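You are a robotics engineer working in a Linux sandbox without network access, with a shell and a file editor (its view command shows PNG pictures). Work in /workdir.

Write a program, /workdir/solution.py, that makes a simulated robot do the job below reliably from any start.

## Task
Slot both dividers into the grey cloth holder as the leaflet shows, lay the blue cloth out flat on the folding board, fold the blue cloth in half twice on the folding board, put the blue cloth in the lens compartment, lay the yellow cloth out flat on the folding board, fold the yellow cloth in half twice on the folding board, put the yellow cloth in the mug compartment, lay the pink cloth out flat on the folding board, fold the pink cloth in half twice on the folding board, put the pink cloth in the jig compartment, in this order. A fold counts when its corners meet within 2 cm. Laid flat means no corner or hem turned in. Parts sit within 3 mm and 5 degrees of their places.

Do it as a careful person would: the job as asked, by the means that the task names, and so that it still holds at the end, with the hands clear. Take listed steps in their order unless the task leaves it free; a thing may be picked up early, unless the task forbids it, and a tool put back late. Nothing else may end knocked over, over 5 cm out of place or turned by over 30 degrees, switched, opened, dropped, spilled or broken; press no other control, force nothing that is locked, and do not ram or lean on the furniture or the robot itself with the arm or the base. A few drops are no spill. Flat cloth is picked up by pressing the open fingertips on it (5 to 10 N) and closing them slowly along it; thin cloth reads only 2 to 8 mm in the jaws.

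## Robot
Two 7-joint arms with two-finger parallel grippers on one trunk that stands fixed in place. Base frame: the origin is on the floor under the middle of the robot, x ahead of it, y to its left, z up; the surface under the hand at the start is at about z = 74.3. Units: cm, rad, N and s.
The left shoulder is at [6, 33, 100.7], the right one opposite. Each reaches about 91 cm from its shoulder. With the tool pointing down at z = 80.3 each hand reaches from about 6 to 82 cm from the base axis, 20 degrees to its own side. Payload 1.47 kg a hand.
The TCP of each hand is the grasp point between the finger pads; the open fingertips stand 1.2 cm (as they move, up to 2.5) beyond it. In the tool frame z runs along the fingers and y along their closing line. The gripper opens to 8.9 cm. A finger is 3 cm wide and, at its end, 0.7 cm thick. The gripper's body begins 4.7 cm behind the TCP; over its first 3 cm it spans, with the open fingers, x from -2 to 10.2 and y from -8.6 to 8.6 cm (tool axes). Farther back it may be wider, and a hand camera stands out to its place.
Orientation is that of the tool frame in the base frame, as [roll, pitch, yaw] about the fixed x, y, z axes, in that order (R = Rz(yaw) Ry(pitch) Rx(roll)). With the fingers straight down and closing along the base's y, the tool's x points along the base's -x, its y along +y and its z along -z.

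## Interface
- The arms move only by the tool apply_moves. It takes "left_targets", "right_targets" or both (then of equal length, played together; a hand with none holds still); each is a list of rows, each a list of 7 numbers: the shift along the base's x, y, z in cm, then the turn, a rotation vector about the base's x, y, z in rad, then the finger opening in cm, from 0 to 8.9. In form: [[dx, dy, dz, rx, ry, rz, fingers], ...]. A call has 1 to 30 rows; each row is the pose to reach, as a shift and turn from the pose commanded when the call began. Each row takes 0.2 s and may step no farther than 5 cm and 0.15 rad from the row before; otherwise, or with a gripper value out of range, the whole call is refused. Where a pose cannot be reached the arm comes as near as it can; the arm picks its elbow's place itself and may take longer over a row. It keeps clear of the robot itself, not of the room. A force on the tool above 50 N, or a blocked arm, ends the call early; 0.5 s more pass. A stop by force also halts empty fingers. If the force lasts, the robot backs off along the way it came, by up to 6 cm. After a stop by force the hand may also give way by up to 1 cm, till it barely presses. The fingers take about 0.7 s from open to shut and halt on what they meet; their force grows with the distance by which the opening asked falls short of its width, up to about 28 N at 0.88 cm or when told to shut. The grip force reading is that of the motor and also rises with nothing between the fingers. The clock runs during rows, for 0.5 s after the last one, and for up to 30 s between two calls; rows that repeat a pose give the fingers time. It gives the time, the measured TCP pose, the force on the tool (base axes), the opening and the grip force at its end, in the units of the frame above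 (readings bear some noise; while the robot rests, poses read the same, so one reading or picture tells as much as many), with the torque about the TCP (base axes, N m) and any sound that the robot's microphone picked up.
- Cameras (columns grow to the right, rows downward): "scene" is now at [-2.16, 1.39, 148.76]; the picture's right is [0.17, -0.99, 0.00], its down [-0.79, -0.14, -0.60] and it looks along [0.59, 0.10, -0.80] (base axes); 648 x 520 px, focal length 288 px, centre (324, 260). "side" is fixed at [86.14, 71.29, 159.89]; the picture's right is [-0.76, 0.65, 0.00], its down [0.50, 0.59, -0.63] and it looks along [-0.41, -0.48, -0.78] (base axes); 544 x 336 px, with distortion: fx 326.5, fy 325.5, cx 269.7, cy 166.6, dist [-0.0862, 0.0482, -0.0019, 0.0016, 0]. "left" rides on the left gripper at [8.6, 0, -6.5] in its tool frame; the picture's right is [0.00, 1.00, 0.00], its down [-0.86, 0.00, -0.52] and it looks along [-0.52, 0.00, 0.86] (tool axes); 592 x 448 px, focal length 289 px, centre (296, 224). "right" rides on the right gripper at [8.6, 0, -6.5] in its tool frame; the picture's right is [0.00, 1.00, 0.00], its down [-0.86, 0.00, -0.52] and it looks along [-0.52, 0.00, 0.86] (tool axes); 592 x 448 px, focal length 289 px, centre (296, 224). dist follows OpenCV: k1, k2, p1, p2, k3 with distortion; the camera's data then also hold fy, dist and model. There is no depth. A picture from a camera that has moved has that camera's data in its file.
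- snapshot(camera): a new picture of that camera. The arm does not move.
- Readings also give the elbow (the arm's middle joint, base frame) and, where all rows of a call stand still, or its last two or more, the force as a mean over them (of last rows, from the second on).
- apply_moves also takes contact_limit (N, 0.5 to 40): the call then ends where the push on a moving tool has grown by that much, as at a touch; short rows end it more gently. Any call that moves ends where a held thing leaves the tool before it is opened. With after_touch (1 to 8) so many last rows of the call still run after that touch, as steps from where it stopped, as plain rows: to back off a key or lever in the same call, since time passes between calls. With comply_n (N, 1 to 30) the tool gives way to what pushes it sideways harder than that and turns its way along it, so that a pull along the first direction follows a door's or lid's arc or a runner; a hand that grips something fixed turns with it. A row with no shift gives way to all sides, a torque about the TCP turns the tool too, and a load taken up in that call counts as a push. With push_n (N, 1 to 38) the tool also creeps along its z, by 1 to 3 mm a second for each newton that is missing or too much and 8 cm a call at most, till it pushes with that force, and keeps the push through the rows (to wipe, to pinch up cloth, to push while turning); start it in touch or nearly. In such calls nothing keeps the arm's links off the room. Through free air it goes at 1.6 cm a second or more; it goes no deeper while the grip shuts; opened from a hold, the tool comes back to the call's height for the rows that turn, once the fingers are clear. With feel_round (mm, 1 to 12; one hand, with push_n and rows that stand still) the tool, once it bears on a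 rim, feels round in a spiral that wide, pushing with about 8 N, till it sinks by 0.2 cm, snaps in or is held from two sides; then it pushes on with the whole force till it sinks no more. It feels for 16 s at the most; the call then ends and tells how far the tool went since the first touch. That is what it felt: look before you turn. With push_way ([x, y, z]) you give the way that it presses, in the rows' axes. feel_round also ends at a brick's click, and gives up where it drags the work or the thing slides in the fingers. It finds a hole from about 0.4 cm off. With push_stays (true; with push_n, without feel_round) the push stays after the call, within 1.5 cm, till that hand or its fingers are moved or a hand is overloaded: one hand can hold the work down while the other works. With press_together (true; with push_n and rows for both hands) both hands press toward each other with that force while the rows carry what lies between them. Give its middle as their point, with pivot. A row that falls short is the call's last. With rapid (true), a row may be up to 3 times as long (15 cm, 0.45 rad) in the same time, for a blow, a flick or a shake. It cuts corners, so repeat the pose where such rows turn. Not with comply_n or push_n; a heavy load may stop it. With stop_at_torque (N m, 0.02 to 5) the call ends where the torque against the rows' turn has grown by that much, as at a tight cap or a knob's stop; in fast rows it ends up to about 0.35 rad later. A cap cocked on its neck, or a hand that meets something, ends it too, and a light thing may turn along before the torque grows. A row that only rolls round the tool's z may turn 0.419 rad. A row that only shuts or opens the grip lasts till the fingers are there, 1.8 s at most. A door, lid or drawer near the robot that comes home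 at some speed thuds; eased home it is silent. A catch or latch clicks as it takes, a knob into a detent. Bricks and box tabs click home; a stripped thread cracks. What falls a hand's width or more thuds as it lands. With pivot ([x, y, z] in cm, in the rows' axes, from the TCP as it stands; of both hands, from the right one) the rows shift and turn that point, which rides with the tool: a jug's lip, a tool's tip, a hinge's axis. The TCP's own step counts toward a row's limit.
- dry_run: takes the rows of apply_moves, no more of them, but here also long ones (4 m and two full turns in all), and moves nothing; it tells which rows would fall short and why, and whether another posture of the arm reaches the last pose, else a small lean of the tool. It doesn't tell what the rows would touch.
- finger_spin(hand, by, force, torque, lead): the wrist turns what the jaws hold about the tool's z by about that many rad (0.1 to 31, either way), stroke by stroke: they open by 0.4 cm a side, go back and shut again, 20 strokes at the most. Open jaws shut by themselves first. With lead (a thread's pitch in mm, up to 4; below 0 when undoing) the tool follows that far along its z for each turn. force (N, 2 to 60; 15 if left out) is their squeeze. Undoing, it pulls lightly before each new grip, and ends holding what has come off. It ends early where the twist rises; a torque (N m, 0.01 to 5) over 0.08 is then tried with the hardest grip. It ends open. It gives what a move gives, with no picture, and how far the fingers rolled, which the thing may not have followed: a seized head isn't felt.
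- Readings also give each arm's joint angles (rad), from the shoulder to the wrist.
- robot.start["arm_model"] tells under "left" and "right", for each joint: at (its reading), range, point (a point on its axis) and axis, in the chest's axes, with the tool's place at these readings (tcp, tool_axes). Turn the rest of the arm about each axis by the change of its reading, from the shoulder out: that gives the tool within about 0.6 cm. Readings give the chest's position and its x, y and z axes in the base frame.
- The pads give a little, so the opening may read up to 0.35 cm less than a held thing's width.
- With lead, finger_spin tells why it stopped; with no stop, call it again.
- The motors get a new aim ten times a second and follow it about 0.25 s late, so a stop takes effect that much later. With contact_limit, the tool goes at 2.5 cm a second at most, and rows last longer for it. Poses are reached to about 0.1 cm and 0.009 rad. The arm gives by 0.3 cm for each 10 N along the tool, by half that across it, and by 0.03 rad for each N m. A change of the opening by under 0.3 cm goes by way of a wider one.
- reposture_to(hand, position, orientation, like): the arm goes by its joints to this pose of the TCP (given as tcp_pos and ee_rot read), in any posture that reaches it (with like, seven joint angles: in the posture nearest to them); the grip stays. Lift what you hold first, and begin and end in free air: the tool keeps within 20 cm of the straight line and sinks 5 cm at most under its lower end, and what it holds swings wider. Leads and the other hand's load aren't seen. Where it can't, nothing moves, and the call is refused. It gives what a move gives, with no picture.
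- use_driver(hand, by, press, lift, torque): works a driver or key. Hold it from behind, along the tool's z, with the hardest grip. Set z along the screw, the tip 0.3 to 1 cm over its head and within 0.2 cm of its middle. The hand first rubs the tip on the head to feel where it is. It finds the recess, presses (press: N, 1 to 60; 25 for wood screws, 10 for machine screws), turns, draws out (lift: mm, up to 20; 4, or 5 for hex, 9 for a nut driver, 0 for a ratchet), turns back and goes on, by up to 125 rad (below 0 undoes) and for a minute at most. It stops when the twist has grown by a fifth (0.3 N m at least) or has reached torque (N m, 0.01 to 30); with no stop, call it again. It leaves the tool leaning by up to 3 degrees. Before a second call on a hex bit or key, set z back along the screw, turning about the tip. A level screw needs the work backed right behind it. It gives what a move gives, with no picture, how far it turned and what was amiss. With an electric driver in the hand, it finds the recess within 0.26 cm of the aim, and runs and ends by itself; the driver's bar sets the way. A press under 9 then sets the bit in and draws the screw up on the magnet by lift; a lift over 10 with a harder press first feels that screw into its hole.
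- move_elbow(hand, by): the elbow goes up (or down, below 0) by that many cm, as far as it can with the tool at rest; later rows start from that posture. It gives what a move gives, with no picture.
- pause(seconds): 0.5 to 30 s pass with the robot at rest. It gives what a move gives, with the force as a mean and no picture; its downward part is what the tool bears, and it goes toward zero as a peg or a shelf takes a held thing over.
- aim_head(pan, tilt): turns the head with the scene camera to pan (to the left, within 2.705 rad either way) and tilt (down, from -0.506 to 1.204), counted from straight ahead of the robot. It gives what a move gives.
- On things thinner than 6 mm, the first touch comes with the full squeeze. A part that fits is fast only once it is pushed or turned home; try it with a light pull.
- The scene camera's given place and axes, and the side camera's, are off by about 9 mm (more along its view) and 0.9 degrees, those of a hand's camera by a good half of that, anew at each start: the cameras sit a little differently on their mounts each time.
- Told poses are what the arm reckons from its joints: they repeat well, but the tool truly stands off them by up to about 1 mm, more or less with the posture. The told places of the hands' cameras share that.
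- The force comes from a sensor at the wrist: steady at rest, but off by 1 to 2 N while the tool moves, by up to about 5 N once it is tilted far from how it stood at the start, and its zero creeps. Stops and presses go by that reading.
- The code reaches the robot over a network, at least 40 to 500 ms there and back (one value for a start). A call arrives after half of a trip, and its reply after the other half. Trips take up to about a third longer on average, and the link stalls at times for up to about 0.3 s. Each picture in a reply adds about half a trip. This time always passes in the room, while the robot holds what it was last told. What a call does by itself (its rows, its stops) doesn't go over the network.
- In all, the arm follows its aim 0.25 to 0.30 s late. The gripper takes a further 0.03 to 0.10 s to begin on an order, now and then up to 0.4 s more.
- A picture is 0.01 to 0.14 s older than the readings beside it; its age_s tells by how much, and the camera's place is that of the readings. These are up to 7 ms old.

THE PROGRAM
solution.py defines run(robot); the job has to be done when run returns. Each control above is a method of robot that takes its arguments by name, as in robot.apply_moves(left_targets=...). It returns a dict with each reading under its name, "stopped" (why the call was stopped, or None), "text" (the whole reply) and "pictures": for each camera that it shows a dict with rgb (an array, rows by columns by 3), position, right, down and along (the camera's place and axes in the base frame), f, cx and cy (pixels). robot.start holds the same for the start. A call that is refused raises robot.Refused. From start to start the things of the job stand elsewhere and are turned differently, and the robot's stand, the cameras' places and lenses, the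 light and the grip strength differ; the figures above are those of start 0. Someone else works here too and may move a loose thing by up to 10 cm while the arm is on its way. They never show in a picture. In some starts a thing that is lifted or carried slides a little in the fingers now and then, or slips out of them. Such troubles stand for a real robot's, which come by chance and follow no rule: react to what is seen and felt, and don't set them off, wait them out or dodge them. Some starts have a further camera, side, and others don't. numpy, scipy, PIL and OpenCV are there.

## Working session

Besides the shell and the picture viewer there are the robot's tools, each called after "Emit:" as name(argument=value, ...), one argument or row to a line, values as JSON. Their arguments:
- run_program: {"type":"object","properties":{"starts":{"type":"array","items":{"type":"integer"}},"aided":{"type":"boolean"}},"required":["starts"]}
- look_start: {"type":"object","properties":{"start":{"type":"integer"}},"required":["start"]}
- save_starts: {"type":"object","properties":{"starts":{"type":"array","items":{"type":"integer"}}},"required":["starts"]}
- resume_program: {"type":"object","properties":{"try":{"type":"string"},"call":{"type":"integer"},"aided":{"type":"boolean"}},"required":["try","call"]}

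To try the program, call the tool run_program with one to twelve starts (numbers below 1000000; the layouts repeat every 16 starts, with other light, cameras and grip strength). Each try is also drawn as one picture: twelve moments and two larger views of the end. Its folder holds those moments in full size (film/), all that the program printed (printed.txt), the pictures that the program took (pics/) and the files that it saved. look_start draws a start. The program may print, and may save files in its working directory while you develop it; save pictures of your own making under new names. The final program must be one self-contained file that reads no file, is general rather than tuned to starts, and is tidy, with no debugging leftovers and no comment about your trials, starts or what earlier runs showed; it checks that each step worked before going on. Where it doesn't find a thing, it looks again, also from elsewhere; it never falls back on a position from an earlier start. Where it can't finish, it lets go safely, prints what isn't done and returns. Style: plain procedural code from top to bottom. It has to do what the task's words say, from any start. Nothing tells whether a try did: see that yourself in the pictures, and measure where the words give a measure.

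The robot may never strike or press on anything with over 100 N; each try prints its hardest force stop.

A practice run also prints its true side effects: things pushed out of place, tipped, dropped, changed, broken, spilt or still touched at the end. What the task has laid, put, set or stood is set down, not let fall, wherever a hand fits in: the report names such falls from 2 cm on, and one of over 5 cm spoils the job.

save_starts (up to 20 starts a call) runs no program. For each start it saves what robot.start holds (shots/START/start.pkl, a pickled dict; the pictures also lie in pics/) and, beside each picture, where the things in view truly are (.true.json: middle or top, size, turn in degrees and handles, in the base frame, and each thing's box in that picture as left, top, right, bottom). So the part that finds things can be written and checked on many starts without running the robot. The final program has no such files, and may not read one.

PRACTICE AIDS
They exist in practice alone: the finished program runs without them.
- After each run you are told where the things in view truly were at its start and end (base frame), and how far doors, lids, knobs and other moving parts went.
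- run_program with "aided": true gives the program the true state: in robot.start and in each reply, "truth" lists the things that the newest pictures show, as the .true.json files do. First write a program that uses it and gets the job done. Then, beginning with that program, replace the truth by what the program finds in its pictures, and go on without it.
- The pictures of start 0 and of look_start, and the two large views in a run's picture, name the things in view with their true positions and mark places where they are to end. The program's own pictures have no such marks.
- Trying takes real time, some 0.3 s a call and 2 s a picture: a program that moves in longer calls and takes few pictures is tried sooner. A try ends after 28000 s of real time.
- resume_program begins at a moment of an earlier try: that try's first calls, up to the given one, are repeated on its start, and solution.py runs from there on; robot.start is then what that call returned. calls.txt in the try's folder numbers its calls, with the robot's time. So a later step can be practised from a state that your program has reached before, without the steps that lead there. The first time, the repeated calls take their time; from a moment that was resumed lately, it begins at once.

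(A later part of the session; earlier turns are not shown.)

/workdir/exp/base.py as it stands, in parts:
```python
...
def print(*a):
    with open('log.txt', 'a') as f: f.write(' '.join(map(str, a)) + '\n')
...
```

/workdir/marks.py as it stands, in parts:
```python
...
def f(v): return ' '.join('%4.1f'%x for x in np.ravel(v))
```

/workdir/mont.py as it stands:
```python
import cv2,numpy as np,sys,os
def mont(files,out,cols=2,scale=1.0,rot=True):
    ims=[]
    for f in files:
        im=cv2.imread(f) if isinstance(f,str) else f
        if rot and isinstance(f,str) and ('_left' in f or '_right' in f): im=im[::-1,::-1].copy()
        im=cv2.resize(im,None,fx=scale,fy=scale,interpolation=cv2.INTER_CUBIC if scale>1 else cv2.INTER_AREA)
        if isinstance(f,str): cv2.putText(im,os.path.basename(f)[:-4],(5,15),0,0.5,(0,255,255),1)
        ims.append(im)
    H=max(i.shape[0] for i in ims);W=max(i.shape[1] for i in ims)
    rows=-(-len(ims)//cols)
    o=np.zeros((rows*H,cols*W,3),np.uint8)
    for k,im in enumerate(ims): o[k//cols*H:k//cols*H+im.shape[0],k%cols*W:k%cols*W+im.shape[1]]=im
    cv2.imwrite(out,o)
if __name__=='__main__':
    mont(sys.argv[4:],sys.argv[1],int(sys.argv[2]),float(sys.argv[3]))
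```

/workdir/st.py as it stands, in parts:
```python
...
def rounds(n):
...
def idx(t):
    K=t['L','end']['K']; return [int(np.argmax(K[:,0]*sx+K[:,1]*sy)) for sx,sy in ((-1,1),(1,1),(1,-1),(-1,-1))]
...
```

```bash
cd /workdir; cat d3.py d2.py marks.py; python3 d3.py 42 share3 pivot; python3 d2.py 42
```

```text
from st import *
for name,L,t in rounds(sys.argv[1]):
    if ('S','end') not in t: continue
    i=idx(t); g=lambda tag:t['S',tag]['K'][i]; H=lambda tag:np.array(t['S',tag]['hands']['right']); V=t['S','end']['V']
    v=g('held').mean(0)-H('held')[:3]; R=np.array([[0,1,0],[-1,0,0],[0,0,1]]) if v[1]>0 else np.eye(3)
    r=lambda tag,R:f(((g(tag)[1:]-g(tag)[0])@R)[:,:2])
    print(name,'D',f([D(t['F2','end']['K'])]+[D(g(k)) for k in('ready','pinched','held','out','end')]),'o%.2f'%H('pinched')[3],'rdy',r('ready',np.eye(3)),'|out',r('out',R),'|end',r('end',R),'z',f([np.ptp(g(k)[:,2]) for k in ('out','end')]),*[V.get(k) for k in sys.argv[2:]],'p%d'%t['S','pinched']['pic'])
from st import *
R=np.array([[0,1,0],[-1,0,0],[0,0,1]])
for name,L,t in rounds(sys.argv[1]):
    if ('F2','end') not in t: continue
    i=idx(t); g=lambda tag:t['F2',tag]['K'][i]; H=lambda tag:np.array(t['F2',tag]['hands']['left']); a,b,c,d=np.array(t['F2','ready']['V']['fig'])
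    r=lambda tag:f(g(tag)[2:]-g(tag)[0])
    print(name,'b',f(b[0]),'rdy',f(g('ready')[2:,[0,2]]),'|grip',f((g('pinched')[2:]-H('pinched')[:3])[:,[0,2]]),'o%.2f'%H('pinched')[3],'|held',f((g('held')[2:]-H('held')[:3])[:,[0,2]]),'|out',r('out'),'|end',r('end'),'p%d'%t['F2','pinched']['pic'])
import json,glob,sys,re,numpy as np
np.set_printoptions(precision=1,suppress=True,linewidth=220)
def trials(n):
    T={}
    for d in sorted(glob.glob(f'/workdir/runs/{int(n):03d}_*'),key=lambda d:int(re.findall(r'start(\d+)',d)[0])):
        try: L=[json.loads(l) for l in open(d+'/marks.jsonl')]
        except FileNotFoundError: continue
        for m in L:
            m['K']=np.array(m['K']); T.setdefault((m['start'],m['c'][0]+str(m.get('round',''))),{})[m['stage'],m['tag']]=m
    return T
def order(t):
    """indices: bottom-left, top-left, top-right, bottom-right (after fold 1)"""
    m=t['L','end']; K=m['K']; h=m['hem']
    return [int(np.argmax(K[:,0]*sx+K[:,1]*sy)) for sx,sy in ((h,1),(-h,1),(-h,-1),(h,-1))]
def f(v): return ' '.join('%4.1f'%x for x in np.ravel(v))
  0b0 D  1.5  1.6  1.3  2.0  2.0  2.5 o0.32 rdy  1.0 -0.3  0.4  0.2 -0.1  0.8 |out  1.4 -1.4  0.8 -0.4  1.2 -0.2 |end  1.9 -1.6  1.3 -0.6  0.8 -0.5 z  2.2  1.3 0.65 0.3 p40
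  1b0 D  1.1  1.0  1.0  1.2  1.2  1.3 o0.43 rdy -0.1  0.3  0.5 -0.5 -0.4 -0.4 |out  0.3  1.2  0.9  0.3  0.1  0.2 |end  0.4  1.2  1.0  0.3  0.1  0.2 z  0.5  0.5 0.75 0.3 p38
  1y0 D  0.8  0.9  1.0  1.0  1.6  1.6 o0.43 rdy  0.4  0.3 -0.1  0.3 -0.2  0.9 |out  0.7  0.2  0.3  0.2 -0.7  1.0 |end  0.6  0.2  0.3  0.2 -0.7  1.1 z  1.1  1.0 0.75 0.3 p64
  1p1 D  0.8  0.9  0.8  0.8  1.3  1.3 o0.43 rdy  0.1 -0.1  0.2 -0.7 -0.7 -0.4 |out  0.1 -0.2  0.2 -0.7 -1.0 -0.1 |end  0.2 -0.2  0.3 -0.7 -0.9 -0.1 z  0.5  0.5 0.75 0 p89
  2b0 D  0.9  0.9  1.1  1.2  1.0  1.0 o0.76 rdy  0.3 -0.8  0.1 -0.7 -0.5 -0.6 |out  0.3 -0.8  0.7 -0.7 -0.1 -0.2 |end  0.4 -0.8  0.7 -0.7 -0.1 -0.2 z  0.9  0.7 0.65 0 p45
  2y0 D  1.1  0.9  0.8  0.8  1.0  1.1 o0.45 rdy  0.1 -0.9  0.5 -0.8  0.0 -0.7 |out  0.4 -0.9  0.7 -0.7  0.0 -0.5 |end  0.4 -1.0  0.7 -0.8  0.0 -0.6 z  0.3  0.3 0.75 0 p64
  3b0 D  0.9  0.9  0.9  1.2  1.1  1.2 o0.40 rdy  0.3  0.1  0.0  0.2 -0.1  0.9 |out  0.2  0.0  0.0 -0.1 -0.4  0.9 |end  0.2  0.1  0.0 -0.1 -0.4  1.0 z  0.7  0.7 0.65 0 p37
  3y0 D  3.0  2.5  2.1  2.0  2.6  2.7 o0.84 rdy -0.7  0.6  0.2  2.5 -1.1  0.8 |out -0.6  0.7  0.2  2.6 -1.7  1.3 |end -0.6  0.6  0.2  2.7 -1.6  1.3 z  0.7  0.6 0.75 0.3 p68
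  3p0 D  0.7  1.2  0.7  0.8  0.9  1.0 o0.44 rdy -0.1  0.3  0.0 -0.2 -1.0  0.4 |out  0.2  0.0  0.4 -0.4 -0.3  0.2 |end  0.2  0.0  0.5 -0.4 -0.3  0.2 z  1.4  1.2 0.65 0.3 p88
  6b0 D  1.6  1.8  1.5  2.2  1.9  1.9 o0.40 rdy -0.7 -0.9  0.0 -1.4 -1.3 -0.2 |out -0.3 -1.0  0.3 -1.6 -1.0 -0.2 |end -0.4 -1.0  0.1 -1.6 -1.2 -0.2 z  0.9  0.6 0.75 0 p41
  8b0 D  1.3  1.3  1.7  1.7  1.6  1.6 o0.47 rdy  0.1  0.6  0.5  0.0  0.0  1.2 |out  0.5  0.4  1.4 -0.6  0.7  0.8 |end  0.5  0.5  1.4 -0.6  0.7  0.8 z  0.5  0.4 0.75 0.3 p37
 10b0 D  0.9  0.9  1.3  1.5  1.5  1.4 o0.44 rdy -0.2 -0.2  0.2 -0.7  0.3 -0.8 |out -0.4  0.0  0.3 -1.1  0.5 -1.2 |end -0.4 -0.1  0.3 -1.1  0.4 -1.2 z  0.9  0.9 0.65 0.3 p38
 11b1 D  1.0  1.0  1.0  8.2  6.0  5.3 o0.84 rdy  0.4  0.5  0.8  0.5  0.1  1.0 |out -4.7  0.2 -0.1 -3.4  0.4  2.6 |end -4.7 -0.2  0.1 -2.4 -0.7  2.6 z  6.4  6.3 0.75 0 p43
 15b0 D  1.1  1.4  1.1  1.4  1.6  1.5 o0.43 rdy  0.7 -1.0  0.4 -1.2 -0.1 -1.4 |out  0.7 -1.2  0.5 -1.5 -0.6 -1.5 |end  0.8 -1.1  0.6 -1.4 -0.5 -1.4 z  0.3  0.4 0.65 0.3 p41
  0b0 b -20.8 rdy -20.0 -0.1 -20.4 -1.4 |grip -1.4  1.5 -2.6 -0.3 o0.28 |held  1.0  1.5 -0.9  2.2 |out -0.1  0.5  0.6 -0.9  0.1  1.9 |end -0.2  0.4  0.5 -0.8  0.1  1.8 p36
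  0y0 b -21.4 rdy -21.0 -0.2 -21.2 -0.7 |grip -1.9 -0.0 -3.2  0.4 o0.28 |held -1.1  1.9 -1.8  3.3 |out  1.4  1.4  0.0 -0.3  0.1  0.8 |end  1.7  1.3  0.0 -0.3  0.0  0.5 p62
  1b0 b -20.9 rdy -20.1 -0.2 -21.1 -1.0 |grip -2.0  1.1 -2.9  0.9 o0.29 |held  1.9  1.3  1.4  2.1 |out  0.4  0.4 -0.3  0.3 -0.4  0.3 |end  0.5  0.4 -0.3  0.3 -0.4  0.3 p34
  1y0 b -20.0 rdy -20.0 -0.3 -20.2 -0.5 |grip -1.8  1.5 -2.2  0.4 o0.29 |held  1.5  1.7  1.3  1.7 |out -0.3  0.0  0.9 -0.8  0.0  1.1 |end -0.2  0.0  0.7 -0.8  0.0  0.9 p60
  1p1 b -21.0 rdy -20.6 -0.6 -21.0 -1.3 |grip -2.2  1.6 -2.8  1.2 o0.29 |held  2.4  1.9  2.1  2.0 |out  0.8  0.2  0.5  0.4 -0.5  0.8 |end  0.8  0.2  0.4  0.4 -0.5  0.8 p85
  2b0 b -20.4 rdy -19.4 -0.1 -20.3 -0.7 |grip -1.4  0.6 -2.1  0.9 o0.28 |held  1.1  1.2  0.6  2.0 |out  0.8  0.3  1.0  0.7 -0.1  1.1 |end  0.7  0.2  0.9  0.6 -0.2  0.9 p41
  2y0 b -21.4 rdy -20.0 -0.0 -21.4 -0.4 |grip -0.5  1.6 -1.2  2.3 o0.28 |held  2.4  0.8  2.7  1.7 |out  0.9  0.7  0.3  0.9  0.2  0.3 |end  0.8  0.7  0.3  0.8  0.2  0.3 p60
  3b0 b -20.5 rdy -20.2 -0.2 -20.5 -0.9 |grip -1.7  1.9 -2.5  0.5 o0.28 |held  2.2  1.5  1.2  1.9 |out -0.2  0.0  0.4 -0.9  0.0  0.7 |end -0.1  0.0  0.3 -0.9 -0.1  0.7 p33
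  3y0 b -20.1 rdy -20.0  0.1 -20.1 -0.2 |grip -0.3 -0.5 -2.4  0.4 o0.32 |held -0.6  0.2  1.6  1.0 |out -3.6  0.4  1.7 -1.2 -0.7  1.7 |end -3.0  0.3  1.2 -0.9 -0.8  0.4 p64
  3p0 b -20.9 rdy -20.1 -0.3 -20.9 -1.2 |grip -1.8  1.5 -2.7  1.1 o0.28 |held  2.4  1.7  1.9  2.1 |out  0.0  0.1  0.8 -0.4 -0.4  1.6 |end  0.1  0.1  0.6 -0.3 -0.5  1.3 p84
  4b1 b -20.4 rdy -19.5 -0.1 -20.3 -0.6 |grip -1.6  0.7 -2.0  0.8 o0.28 |held  1.6  1.2  1.6  1.5 |out -0.7  0.3  1.8 -0.6  1.2  2.2 |end -0.4  0.1  0.6 -0.3  0.8  0.9 p85
  6b0 b -21.0 rdy -20.8 -0.6 -20.8 -0.9 |grip -2.3  1.9 -2.2  1.5 o0.28 |held  1.8  2.4  1.7  2.0 |out  1.2  0.1  0.7  0.2 -1.1  0.8 |end  1.4  0.2  0.6  0.4 -1.0  0.5 p37
  8b0 b -20.7 rdy -20.4  0.0 -20.2  0.0 |grip -2.0  1.7 -2.0  1.0 o0.28 |held  1.5  1.9  1.1  1.4 |out -0.1  0.6  0.6 -1.2  0.3  0.7 |end  0.0  0.6  0.5 -1.2  0.2  0.5 p33
 10b0 b -20.1 rdy -19.4 -0.1 -20.4 -0.6 |grip -1.5  0.6 -2.1  0.4 o0.28 |held  1.8  0.8  1.1  1.8 |out  0.3  0.5  0.8  0.2  0.9  1.2 |end  0.3  0.5  0.6  0.2  0.9  1.0 p34
 11b1 b -20.5 rdy -20.4  0.6 -20.3  0.8 |grip -1.7  1.3 -1.6  1.4 o0.29 |held  2.1  1.1  1.9  0.8 |out -0.5  0.8  0.5 -1.0  0.4  0.4 |end -0.5  0.8  0.4 -1.0  0.1  0.2 p39
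 13b0 b -20.6 rdy -19.7  0.2 -20.5  0.2 |grip -1.7 -0.5 -2.2 -0.7 o0.32 |held -0.5  1.1 -4.8 -0.7 |out -0.9  1.1  3.1 -7.5  6.0  0.9 |end  0.6  1.1  0.8 -7.1  5.8  0.9 p40
 15b0 b -21.2 rdy -20.2 -0.3 -21.1 -0.9 |grip -1.4  1.2 -2.2  1.4 o0.29 |held  2.4  1.2  2.5  1.6 |out  1.0  0.3  0.1  1.1 -0.1  0.2 |end  1.0  0.3  0.1  1.1 -0.1  0.2 p37
 15y0 b -20.6 rdy -20.3 -0.4 -19.1 -0.9 |grip -2.3  1.0 -1.0 -1.0 o0.29 |held  1.8  1.3 -0.2  0.7 |out -0.2 -0.6  0.8 -2.9  0.8  1.7 |end -0.2 -0.5 -0.1 -2.7  1.0  1.1 p73
```

```bash
cd /workdir; cat pp.py cc.py; python3 pp.py 42 3 1 11:42,43,44 0:39,40,41
```

```text
from off import *
# pp.py run cols scale start:ids ...
ims=[]
for a in sys.argv[4:]:
    s,ids=a.split(':')
    for r in ids.split(','):
        r=[int(x) for x in r.split('-')]
        for i in range(r[0],r[-1]+1):
            p=load(f'runs/{int(sys.argv[1]):03d}_start{s}/p{i:03d}.pkl')
            ims.append(label(np.ascontiguousarray(np.clip(255*(p["rgb"][...,::-1]/255.)**0.75,0,255).astype(np.uint8)),f"{s} {p['id']} {p['camera']} {p['tag']}"))
mont(ims,'view/a.png',int(sys.argv[2]),float(sys.argv[3]))
from off import *
# cc.py run cols px halfx halfy start[c]:ids  -> contrast-stretched grey top views with true corners
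ims=[]; k=float(sys.argv[3]); R=np.array([float(sys.argv[4]),float(sys.argv[5])])
for a in sys.argv[6:]:
    s,ids=a.split(':'); c={'b':'blue','y':'yellow','p':'pink'}.get(s[-1],'blue'); s=s.strip('byp')
    for i in ids.split(','):
        p=load(f'runs/{int(sys.argv[1]):03d}_start{s}/p{int(i):03d}.pkl'); z=74.8
        o=cloth_outline(p,c,z); cen=(o.min(0)+o.max(0))/2
        g=level_grid(cen-R,cen+R-1e-3,z,k); im=resample(p,cv2.GaussianBlur(p['rgb'].astype(np.float32).mean(2),(0,0),0.6),g)[0]
        m=cv2.erode((resample(p,cloth_share(p,c),g)[0]>0.9).astype(np.uint8),np.ones((5,5)))>0
        med=np.median(im[m]); im=up(np.clip(150+250*(im/med-1),0,255).astype(np.uint8)); n=np.array(im.shape[:2])
        P=lambda q:(np.round((n-1-(np.asarray(q)[...,:2]-(cen-R))*k)[...,::-1]*8)).astype(np.int32)
        t=p['T'].get(c+' cloth')
        if t:
            for q in t['own_corners']: cv2.circle(im,tuple(int(v) for v in P(on_level(p,project(p,q),z))),12,(0,0,255),-1,cv2.LINE_AA,3)
        ims.append(label(im,f"{s} {i}"))
mont(ims,'view/a.png',int(sys.argv[2]),1)
```

View /workdir/view/a.png

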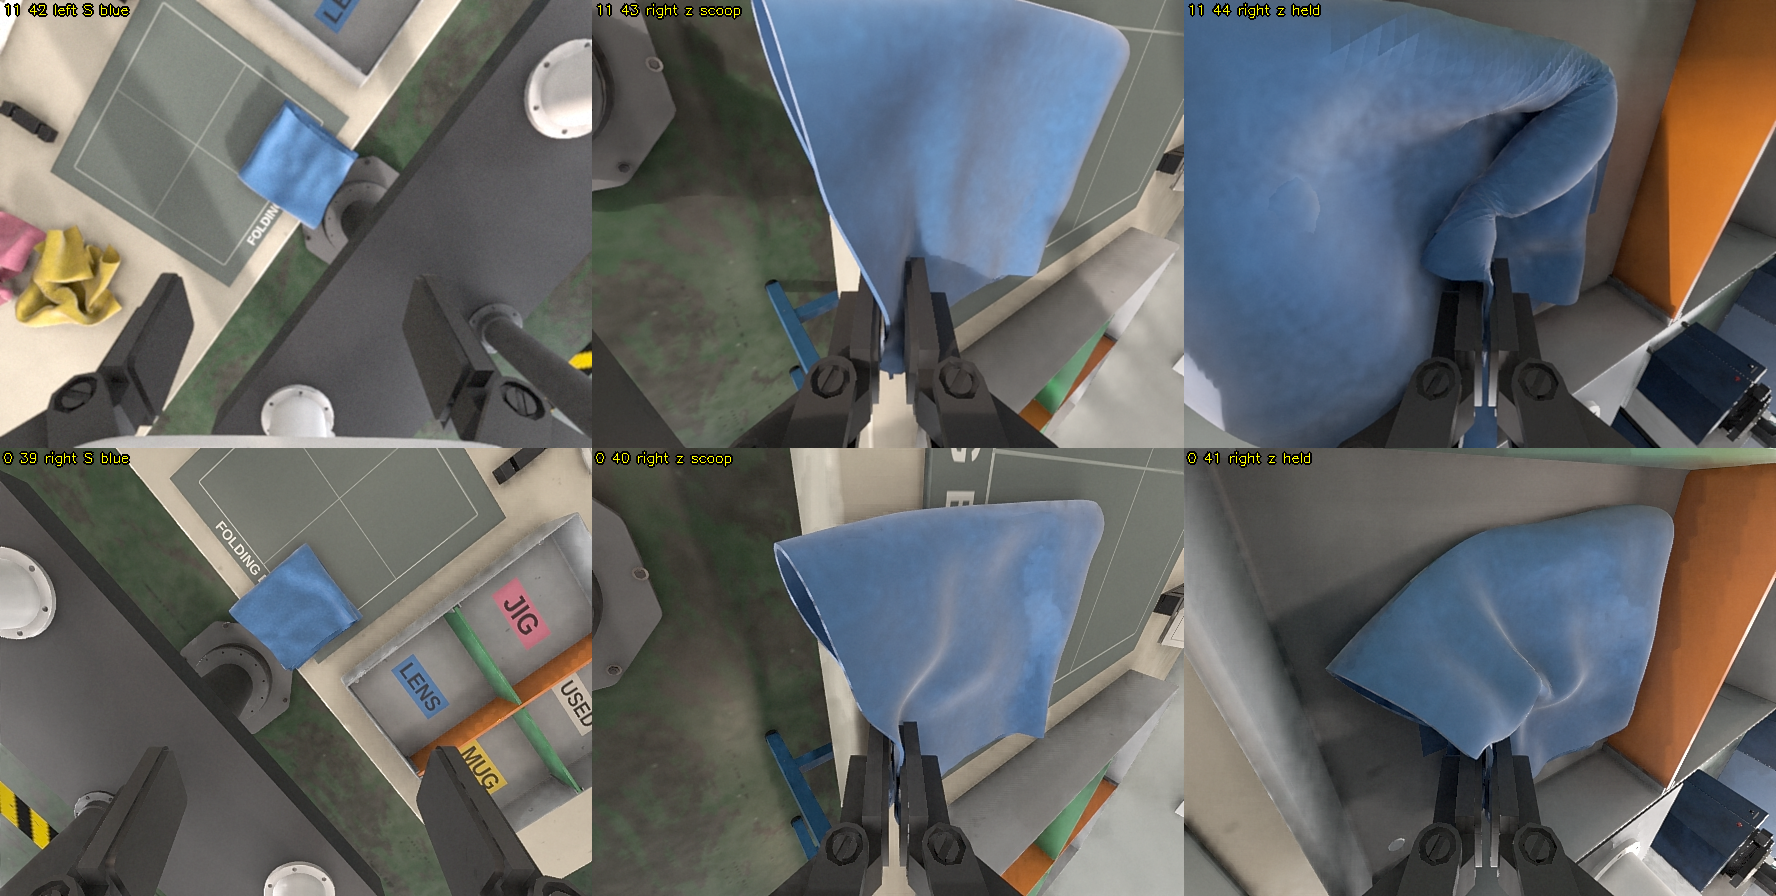

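```bash
cd /workdir; for s in 11:p043 0:p040 2:p045; do echo $s; grep -B4 -A8 "photo ${s#*:}" runs/042_start${s%:*}/log.txt | grep -v photo | sed 's/ T=.*j=[^]]*]//' | cut -c1-170; done
```

```text
11:p043
  #237 [scoop>take] t=490.6 | r [27.57, -5.68, 78.54, 1.57, 0.62, 0.0] F=[-0.6, 0.3, 0.2] o=7.56 g=0.0
  #238 [scoop>take] t=494.1 | r [29.18, -5.6, 72.8, 1.57, 0.62, -0.0] F=[-0.6, 0.2, 0.2] o=7.56 g=0.0
  #239 [scoop>take] t=496.5 | r [30.08, -5.61, 76.46, 1.57, 0.62, 0.0] F=[-0.6, 0.3, 0.2] o=7.56 g=0.2
  #240 [scoop>take] t=499.3 | r [26.87, -5.59, 74.83, 1.58, 0.62, -0.0] F=[-0.4, 0.4, 0.5] o=0.84 g=22.4
  #242 [stow>carry] t=503.4 | r [35.88, -5.68, 94.3, 1.57, 0.62, -0.0] F=[-0.6, 0.4, -0.2] o=0.84 g=21.9
  #243 [stow>carry] t=507.2 | r [36.32, -28.17, 94.25, 0.0, 0.0, -0.55] F=[-0.5, -0.1, -0.1] o=0.24 g=9.1
  #244 [stow>carry] t=512.9 | r [36.49, -21.96, 75.99, 0.0, 0.01, -0.53] F=[-1.2, -2.8, 15.4] o=0.2 g=7.8
  #246 [stow>slip_out] t=515.0 | r [36.42, -22.99, 76.37, -0.0, -0.0, -0.53] F=[-1.1, -1.4, 19.6] o=2.16 g=0.0
  #247 [stow>slip_out] t=517.4 | r [36.02, -21.06, 80.25, 0.0, -0.0, -0.3] F=[-0.5, 0.0, 0.1] o=2.4 g=0.1
  #248 [stow>pat] t=519.8 | r [34.11, -20.24, 75.75, 0.01, -0.0, -0.0] F=[-0.4, 0.1, 0.2] o=0.0 g=16.9
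  #249 [pat>touch_down] t=521.4 | r [34.19, -20.22, 74.67, 0.01, -0.0, -0.0] F=[-0.1, 0.1, 1.4] o=0.0 g=17.0 TOUCH
0:p040
  #221 [scoop>take] t=452.7 | r [32.76, 3.49, 78.51, 1.57, 0.62, 0.0] F=[0.2, 0.1, 0.1] o=7.56 g=0.1
  #222 [scoop>take] t=456.2 | r [34.3, 3.52, 72.93, 1.57, 0.62, 0.0] F=[0.1, -0.6, 0.2] o=7.56 g=0.1
  #223 [scoop>take] t=458.6 | r [35.24, 3.49, 76.46, 1.57, 0.62, -0.01] F=[-0.4, -0.2, 0.1] o=7.56 g=0.0
  #224 [scoop>take] t=461.5 | r [32.18, 3.47, 75.05, 1.57, 0.62, -0.0] F=[0.4, -0.2, 3.0] o=0.32 g=28.3
  #226 [stow>carry] t=465.7 | r [41.11, 3.46, 94.35, 1.58, 0.15, -0.0] F=[0.2, -0.4, -0.1] o=0.28 g=27.9
  #227 [stow>carry] t=469.4 | r [42.4, -18.15, 94.38, -0.0, 0.0, -0.08] F=[0.3, 0.2, -0.3] o=0.28 g=27.7
  #228 [stow>carry] t=475.1 | r [42.51, -12.07, 75.87, -0.0, 0.0, -0.54] F=[-1.1, -0.2, 8.7] o=0.28 g=28.1
  #230 [stow>slip_out] t=477.1 | r [42.53, -12.95, 76.33, 0.0, 0.0, -0.54] F=[1.3, 1.9, 9.6] o=2.32 g=0.0
  #231 [stow>slip_out] t=479.6 | r [42.24, -10.96, 80.56, 0.0, -0.0, -0.29] F=[-0.1, 0.0, 0.0] o=2.37 g=0.0
  #232 [stow>pat] t=482.0 | r [39.34, -10.26, 75.85, -0.0, -0.0, 0.0] F=[0.1, -0.1, 0.1] o=0.0 g=21.5
  #233 [pat>touch_down] t=483.6 | r [39.34, -10.17, 74.9, 0.0, 0.0, 0.0] F=[-0.1, -0.2, 1.8] o=0.0 g=20.3 TOUCH
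2:p045
  #278 [scoop>take] t=580.1 | r [22.31, -11.82, 78.55, 1.57, 0.62, 0.0] F=[0.0, -0.1, 0.5] o=7.56 g=0.0
  #279 [scoop>take] t=583.3 | r [24.23, -11.73, 73.47, 1.57, 0.62, 0.0] F=[0.0, 0.1, 0.4] o=7.56 g=0.1
  #280 [scoop>take] t=585.5 | r [24.84, -11.77, 76.39, 1.57, 0.62, 0.0] F=[0.4, -0.1, 0.4] o=7.56 g=0.1
  #281 [scoop>take] t=588.3 | r [21.7, -11.73, 74.92, 1.58, 0.62, 0.0] F=[0.1, -0.2, 0.5] o=0.76 g=21.0
  #283 [stow>carry] t=592.5 | r [30.68, -11.73, 94.33, 1.58, 0.62, 0.0] F=[0.1, -0.2, 0.1] o=0.76 g=21.0
  #284 [stow>carry] t=596.9 | r [32.37, -53.11, 94.42, -0.0, 0.0, -0.55] F=[-0.5, -0.3, -0.1] o=0.81 g=22.4
  #285 [stow>carry] t=602.5 | r [32.52, -47.03, 75.91, -0.0, 0.0, -0.54] F=[-4.0, -0.4, 13.3] o=0.76 g=20.7
  #287 [stow>slip_out] t=604.5 | r [32.55, -47.8, 76.22, 0.01, 0.01, -0.53] F=[-1.9, 5.5, 14.0] o=2.41 g=0.0
  #288 [stow>slip_out] t=606.9 | r [32.16, -46.03, 80.65, -0.0, -0.0, -0.3] F=[-0.7, -0.3, -0.1] o=2.44 g=0.0
  #289 [stow>pat] t=609.2 | r [29.18, -45.11, 75.77, -0.01, -0.01, 0.0] F=[-0.5, -0.4, 0.6] o=0.0 g=22.8
  #290 [pat>touch_down] t=610.8 | r [29.27, -45.15, 74.88, -0.01, -0.0, 0.0] F=[-0.3, -0.1, 2.6] o=0.0 g=22.7 TOUCH
```

```bash
cd /workdir; cat > sl.py <<'E'
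import re,glob,sys
for n in sys.argv[1:]:
  for d in sorted(glob.glob(f'runs/{int(n):03d}_*')):
    last={}
    try: lines=open(d+'/log.txt').read().split('\n')
    except: continue
    for l in lines:
        m=re.match(r'\s+#(\d+) \[(.*?)\] t=(\S+)',l)
        if not m: continue
        for h,z,o,g in re.findall(r'\| (\w) \[\S+ \S+ (\S+), .*?o=(\S+) g=(\S+)',l):
            o,g=float(o),float(g)
            if h in last:
                o0,g0=last[h]
                if g0>14 and 0.05<o0<1.5 and o<1.5 and ((g<0.6*g0 and g>0.5) or (o<o0-0.12 and float(z)>78)): print(d[5:],m[1],m[2],m[3],h,'z',z,'o',o0,'>',o,'g',g0,'>',g,l.split('!!')[1][:60] if '!!' in l else '')
            last[h]=(o,g)
E
python3 sl.py 42 40 39; cat runs/04[02]_*/log.txt | grep -o '!!.*' | sed 's/[0-9.]\+/N/g' | cut -c1-150 | sort | uniq -c | sort -rn | head -20
```

```text
042_start1 252 spread>draw_out 524.7 l z 100.89 o 0.61 > 0.41 g 16.5 > 22.5 
042_start11 122 spread>draw_out 246.0 r z 101.38 o 0.79 > 0.65 g 19.4 > 15.9 
042_start11 243 stow>carry 507.2 r z 94.25 o 0.84 > 0.24 g 21.9 > 9.1 
042_start2 95 fetch_cloth>drag 184.8 l z 75.12 o 0.84 > 0.45 g 15.8 > 4.1 
042_start3 428 stow>carry 959.9 r z 94.3 o 0.8 > 0.48 g 20.4 > 27.3 
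042_start4 277 shake_out>drag 614.0 l z 104.96 o 0.76 > 0.6 g 17.3 > 14.0 
042_start6 454 spread>draw_out 1050.2 r z 101.22 o 0.85 > 0.35 g 15.9 > 2.6 
042_start8 477 spread>draw_out 1051.8 r z 101.2 o 0.87 > 0.25 g 15.7 > 25.0 
042_start8 578 spread>draw_out 1271.8 r z 100.98 o 0.71 > 0.37 g 22.5 > 24.3 
040_start10 115 run>stow 305.4 r z 93.18 o 0.72 > 0.36 g 21.0 > 10.6 
040_start13 60 spread>draw_out 150.1 l z 100.93 o 0.81 > 0.27 g 20.4 > 8.4 
040_start5 197 run>stow 451.8 r z 93.12 o 0.6 > 0.47 g 20.7 > 16.9 
040_start7 107 fold_once>draw_out 255.3 l z 97.06 o 0.48 > 0.29 g 17.4 > 12.0 
040_start7 138 run>fold_again 329.5 l z 75.99 o 0.61 > 0.24 g 21.7 > 10.7 
039_start13 95 fold_once>draw_out 225.3 l z 97.89 o 0.89 > 0.27 g 21.3 > 8.5 
039_start13 104 land_q>press 239.6 r z 74.67 o 0.92 > 0.32 g 21.7 > 9.0 
039_start2 101 fold_once>draw_out 237.5 l z 98.13 o 0.76 > 0.31 g 24.7 > 11.6 
039_start2 131 spread>draw_out 296.7 l z 99.21 o 0.84 > 0.31 g 27.6 > 28.2 
039_start5 129 spread>draw_out 255.8 l z 101.81 o 0.88 > 0.75 g 28.0 > 26.4 
039_start6 104 fold_once>draw_out 225.4 r z 97.55 o 0.75 > 0.6 g 24.9 > 21.3 
     45 !! stopped in row N (left hand): the held thing left the tool; the commanded pose is now the measured one
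     17 !! stopped in row N (right hand): the held thing left the tool; the commanded pose is now the measured one
      4 !! left hand out of reach, approached as far as the arm can: row N (row N: the arm is stretched; short by N cm and N rad)
```

```bash
cd /workdir; cat off.py t5.py; python3 - <<'E'
from st import *
for name,L,t in rounds(42):
    if ('L','end') not in t: continue
    K=t['L','end']['K'][idx(t)]
    s=np.linalg.norm((np.roll(K,-1,0)-K)[:,:2],axis=1)
    p=t.get(('F1','pinched'))
    print(name,t['L','end']['open'],'z(NL FL FR NR)',f(K[:,2]),'sides',f(s),'top',t['L','end']['top'],'o',p and (p['hands']['left'][3],p['hands']['right'][3]), ('F1 '+f((t['F1','end']['K'][idx(t)][[1,2]]-t['F1','end']['K'][idx(t)][[0,3]])[:,:2])) if ('F1','end') in t else 'abort')
E
```

```text
"""offline helpers: loads src/*.py into this namespace"""
import glob,pickle,os,sys,re
exec(''.join(open(f).read() for f in sorted(glob.glob('/workdir/src/*.py'))))
from mont import mont
np.set_printoptions(precision=2,suppress=True,linewidth=200)
def load(f):
    p=pickle.load(open(f,'rb')); p['rgb']=cv2.imdecode(p['rgb'],1); p['file']=f
    T=p.get('truth'); p['T']={t['name']:t for t in (T['things'] if isinstance(T,dict) else T or [])}
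    return mounted(p,p['mount'])
def loadall(d): return [load(f) for f in sorted(glob.glob(d+'/p[0-9]*.pkl'))]
def runs(n): return sorted(glob.glob(f'/workdir/runs/{int(n):03d}_*'),key=lambda d:int(re.findall(r'start(\d+)',d)[0]))
def up(im):
    """level grid image (x cols, y rows) -> robot's view (x up, y left), BGR"""
    im=im.swapaxes(0,1)[::-1,::-1]
    return np.ascontiguousarray(im[...,::-1]) if im.ndim==3 else cv2.cvtColor(np.ascontiguousarray(im),cv2.COLOR_GRAY2BGR)
def label(im,t,y=14): cv2.putText(im,str(t),(3,y),0,0.45,(0,0,0),3); cv2.putText(im,str(t),(3,y),0,0.45,(0,255,255),1); return im
def pic(p): return label(np.ascontiguousarray(p['rgb'][::-1,::-1,::-1] if p['camera']!='scene' else p['rgb'][...,::-1]),f"{p['file'][-17:-4]} {p['tag']}")
from off import *
import json
for n in sys.argv[1:]:
  for d in runs(n):
    s=d[-7:]
    for p in loadall(d):
        if p['camera']=='scene' or p['position'][2]<74.3+26 or not re.match('(L|F1|F2|S.?) ',p['tag'] or ''): continue
        c=p['tag'].split()[1]; o=cloth_outline(p,c,74.3+{'L':.2,'F1':.4}.get(p['tag'].split()[0],.8))
        if o is None or p['tag'][0]=='S': continue
        s+=' %s:%.2f%s'%(p['tag'].split()[0],area_of(o)/676,'f'*int(lies_flat(o))+'d'*int(lies_double(o))+'s'*int(fills(o,(26,13),2.2))+'p'*int(fills(o,(13.5,13.5),2.8)))
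    print(s)
  0b0 1.0 z(NL FL FR NR)  0.1  0.2  0.1  0.4 sides 25.9 25.1 25.5 25.0 top 0.9 o (0.64, 0.24) F1 -0.9  0.4 -0.3  0.8
  0y0 0.98 z(NL FL FR NR)  0.1  0.1  0.2  0.1 sides 25.8 25.3 24.2 25.5 top 1.2 o (0.24, 0.24) F1 -0.4 -0.3 -0.7  0.3
  1b0 0.99 z(NL FL FR NR)  0.3  0.1  0.1  0.3 sides 24.3 25.4 25.6 24.2 top 1.0 o (0.49, 0.23) F1  0.1 -0.5 -0.6  1.2
  1y0 0.99 z(NL FL FR NR)  1.0  0.1  0.1  0.1 sides 25.1 25.0 25.3 25.1 top 1.0 o (0.23, 0.23) F1 -0.4 -0.3 -0.1  0.2
  1p0 1.0 z(NL FL FR NR)  0.1  0.1  0.1  0.1 sides 25.1 25.4 25.4 24.9 top 1.5 o (0.61, 0.23) abort
  1p1 1.0 z(NL FL FR NR)  0.1  0.1  0.1  0.1 sides 25.1 25.0 25.5 25.1 top 1.3 o (0.23, 0.23) F1 -0.1  0.1 -0.5  0.5
  2b0 0.99 z(NL FL FR NR)  0.1  0.6  0.1  0.1 sides 25.3 25.3 25.0 24.8 top 1.1 o (0.31, 0.25) F1 -0.5  0.9 -0.2  1.1
  2y0 1.0 z(NL FL FR NR)  0.1  0.1  0.1  0.1 sides 25.5 25.5 24.5 25.9 top 1.3 o (0.25, 0.25) F1 -0.2  0.9 -0.2  1.4
  2p0 1.0 z(NL FL FR NR)  0.9  0.1  0.1  0.2 sides 24.3 25.5 25.5 24.4 top 1.6 o (0.25, 0.25) abort
  2p1 1.0 z(NL FL FR NR)  0.9  0.1  0.1  0.1 sides 24.4 24.9 25.9 24.5 top 1.4 o (0.25, 0.28) abort
  2p2 1.0 z(NL FL FR NR)  0.9  0.1  0.1  0.1 sides 24.4 25.3 25.5 24.6 top 1.4 o (0.25, 0.25) abort
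  2p3 1.0 z(NL FL FR NR)  0.9  0.1  0.1  0.1 sides 24.5 25.2 25.5 24.6 top 1.4 o (0.31, 0.25) abort
  3b0 0.99 z(NL FL FR NR)  0.1  0.1  0.1  0.2 sides 25.8 25.0 25.0 25.2 top 1.3 o (1.0, 0.24) F1 -0.3 -0.1  0.0  0.5
  3y0 0.98 z(NL FL FR NR)  0.5  0.2  0.1  0.7 sides 25.5 25.5 24.9 25.1 top 1.1 o (0.24, 0.88) F1  0.7 -0.6 -1.4  0.0
  3p0 1.0 z(NL FL FR NR)  0.2  0.1  0.3  0.3 sides 25.6 25.4 25.4 24.9 top 1.2 o (0.24, 0.24) F1  0.2 -0.7 -0.2  1.1
  4b0 0.98 z(NL FL FR NR)  0.1  0.1  0.1  0.1 sides 24.0 24.9 24.8 24.4 top 1.0 o (0.36, 0.24) F1  0.2 -1.6 -1.0 -0.5
  4b1 0.96 z(NL FL FR NR)  0.1  2.0  0.1  0.1 sides 23.5 23.3 24.9 25.2 top 2.0 o (0.4, 0.28) F1 -2.9 -1.2  0.2  0.8
  6b0 0.99 z(NL FL FR NR)  0.1  0.1  0.1  0.1 sides 25.0 25.7 25.5 23.9 top 1.3 o (0.28, 0.25) F1  0.6  0.5 -0.9  0.2
  6y0 1.0 z(NL FL FR NR)  0.1  0.1  0.1  0.1 sides 24.5 25.1 25.7 24.9 top 1.1 o (0.45, 0.28) F1 -0.2 -0.3  0.3  0.4
  8b0 1.0 z(NL FL FR NR)  0.1  0.1  0.1  0.1 sides 25.9 25.1 24.5 25.3 top 1.0 o (0.25, 0.25) F1 -0.3 -0.5 -0.3 -0.2
  8y0 0.97 z(NL FL FR NR)  0.2  0.1  0.1  0.4 sides 25.8 22.6 23.2 25.5 top 1.6 o (0.25, 0.87) F1 -0.1  0.1 -0.5  5.3
 10b0 1.0 z(NL FL FR NR)  0.3  0.9  0.1  0.3 sides 25.1 25.2 25.8 25.7 top 0.9 o (0.32, 0.24) F1 -0.3  0.4  0.6  1.0
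 10y0 0.99 z(NL FL FR NR)  0.1  0.2  0.1  1.2 sides 25.2 25.2 24.8 22.2 top 1.3 o (0.24, 0.24) abort
 10y1 0.99 z(NL FL FR NR)  0.2  0.2  0.1  1.2 sides 25.4 25.3 24.8 22.3 top 1.3 o (0.28, 0.32) abort
 10y2 0.98 z(NL FL FR NR)  0.2  0.3  0.1  1.2 sides 25.7 25.0 24.6 22.4 top 1.3 o (0.28, 0.24) abort
 11b0 0.99 z(NL FL FR NR)  0.1  0.1  0.2  0.1 sides 25.7 24.1 25.4 25.0 top 1.3 o (0.24, 0.29) abort
 11b1 1.0 z(NL FL FR NR)  0.1  0.1  0.1  0.1 sides 25.9 24.7 25.6 25.4 top 1.0 o (0.24, 0.24) F1 -0.4 -0.6 -0.6 -0.2
 11b2 0.94 z(NL FL FR NR)  0.5  1.6  0.1  0.1 sides 25.3 24.9 24.7 23.8 top 1.5 o (0.24, 0.24) abort
 13b0 0.99 z(NL FL FR NR)  0.1  0.1  0.1  0.1 sides 25.0 24.8 25.3 24.6 top 1.4 o (0.24, 1.0) F1 -0.8  0.2 -0.2  0.6
 15b0 1.0 z(NL FL FR NR)  0.1  0.1  0.1  0.1 sides 24.4 25.5 25.3 24.5 top 0.8 o (0.32, 0.25) F1 -0.6  1.0 -0.3  0.9
 15y0 0.97 z(NL FL FR NR)  0.1  1.1  0.1  1.1 sides 24.4 23.3 24.9 24.3 top 1.3 o (0.83, 0.25) F1 -1.8 -0.9  1.2 -0.9
```

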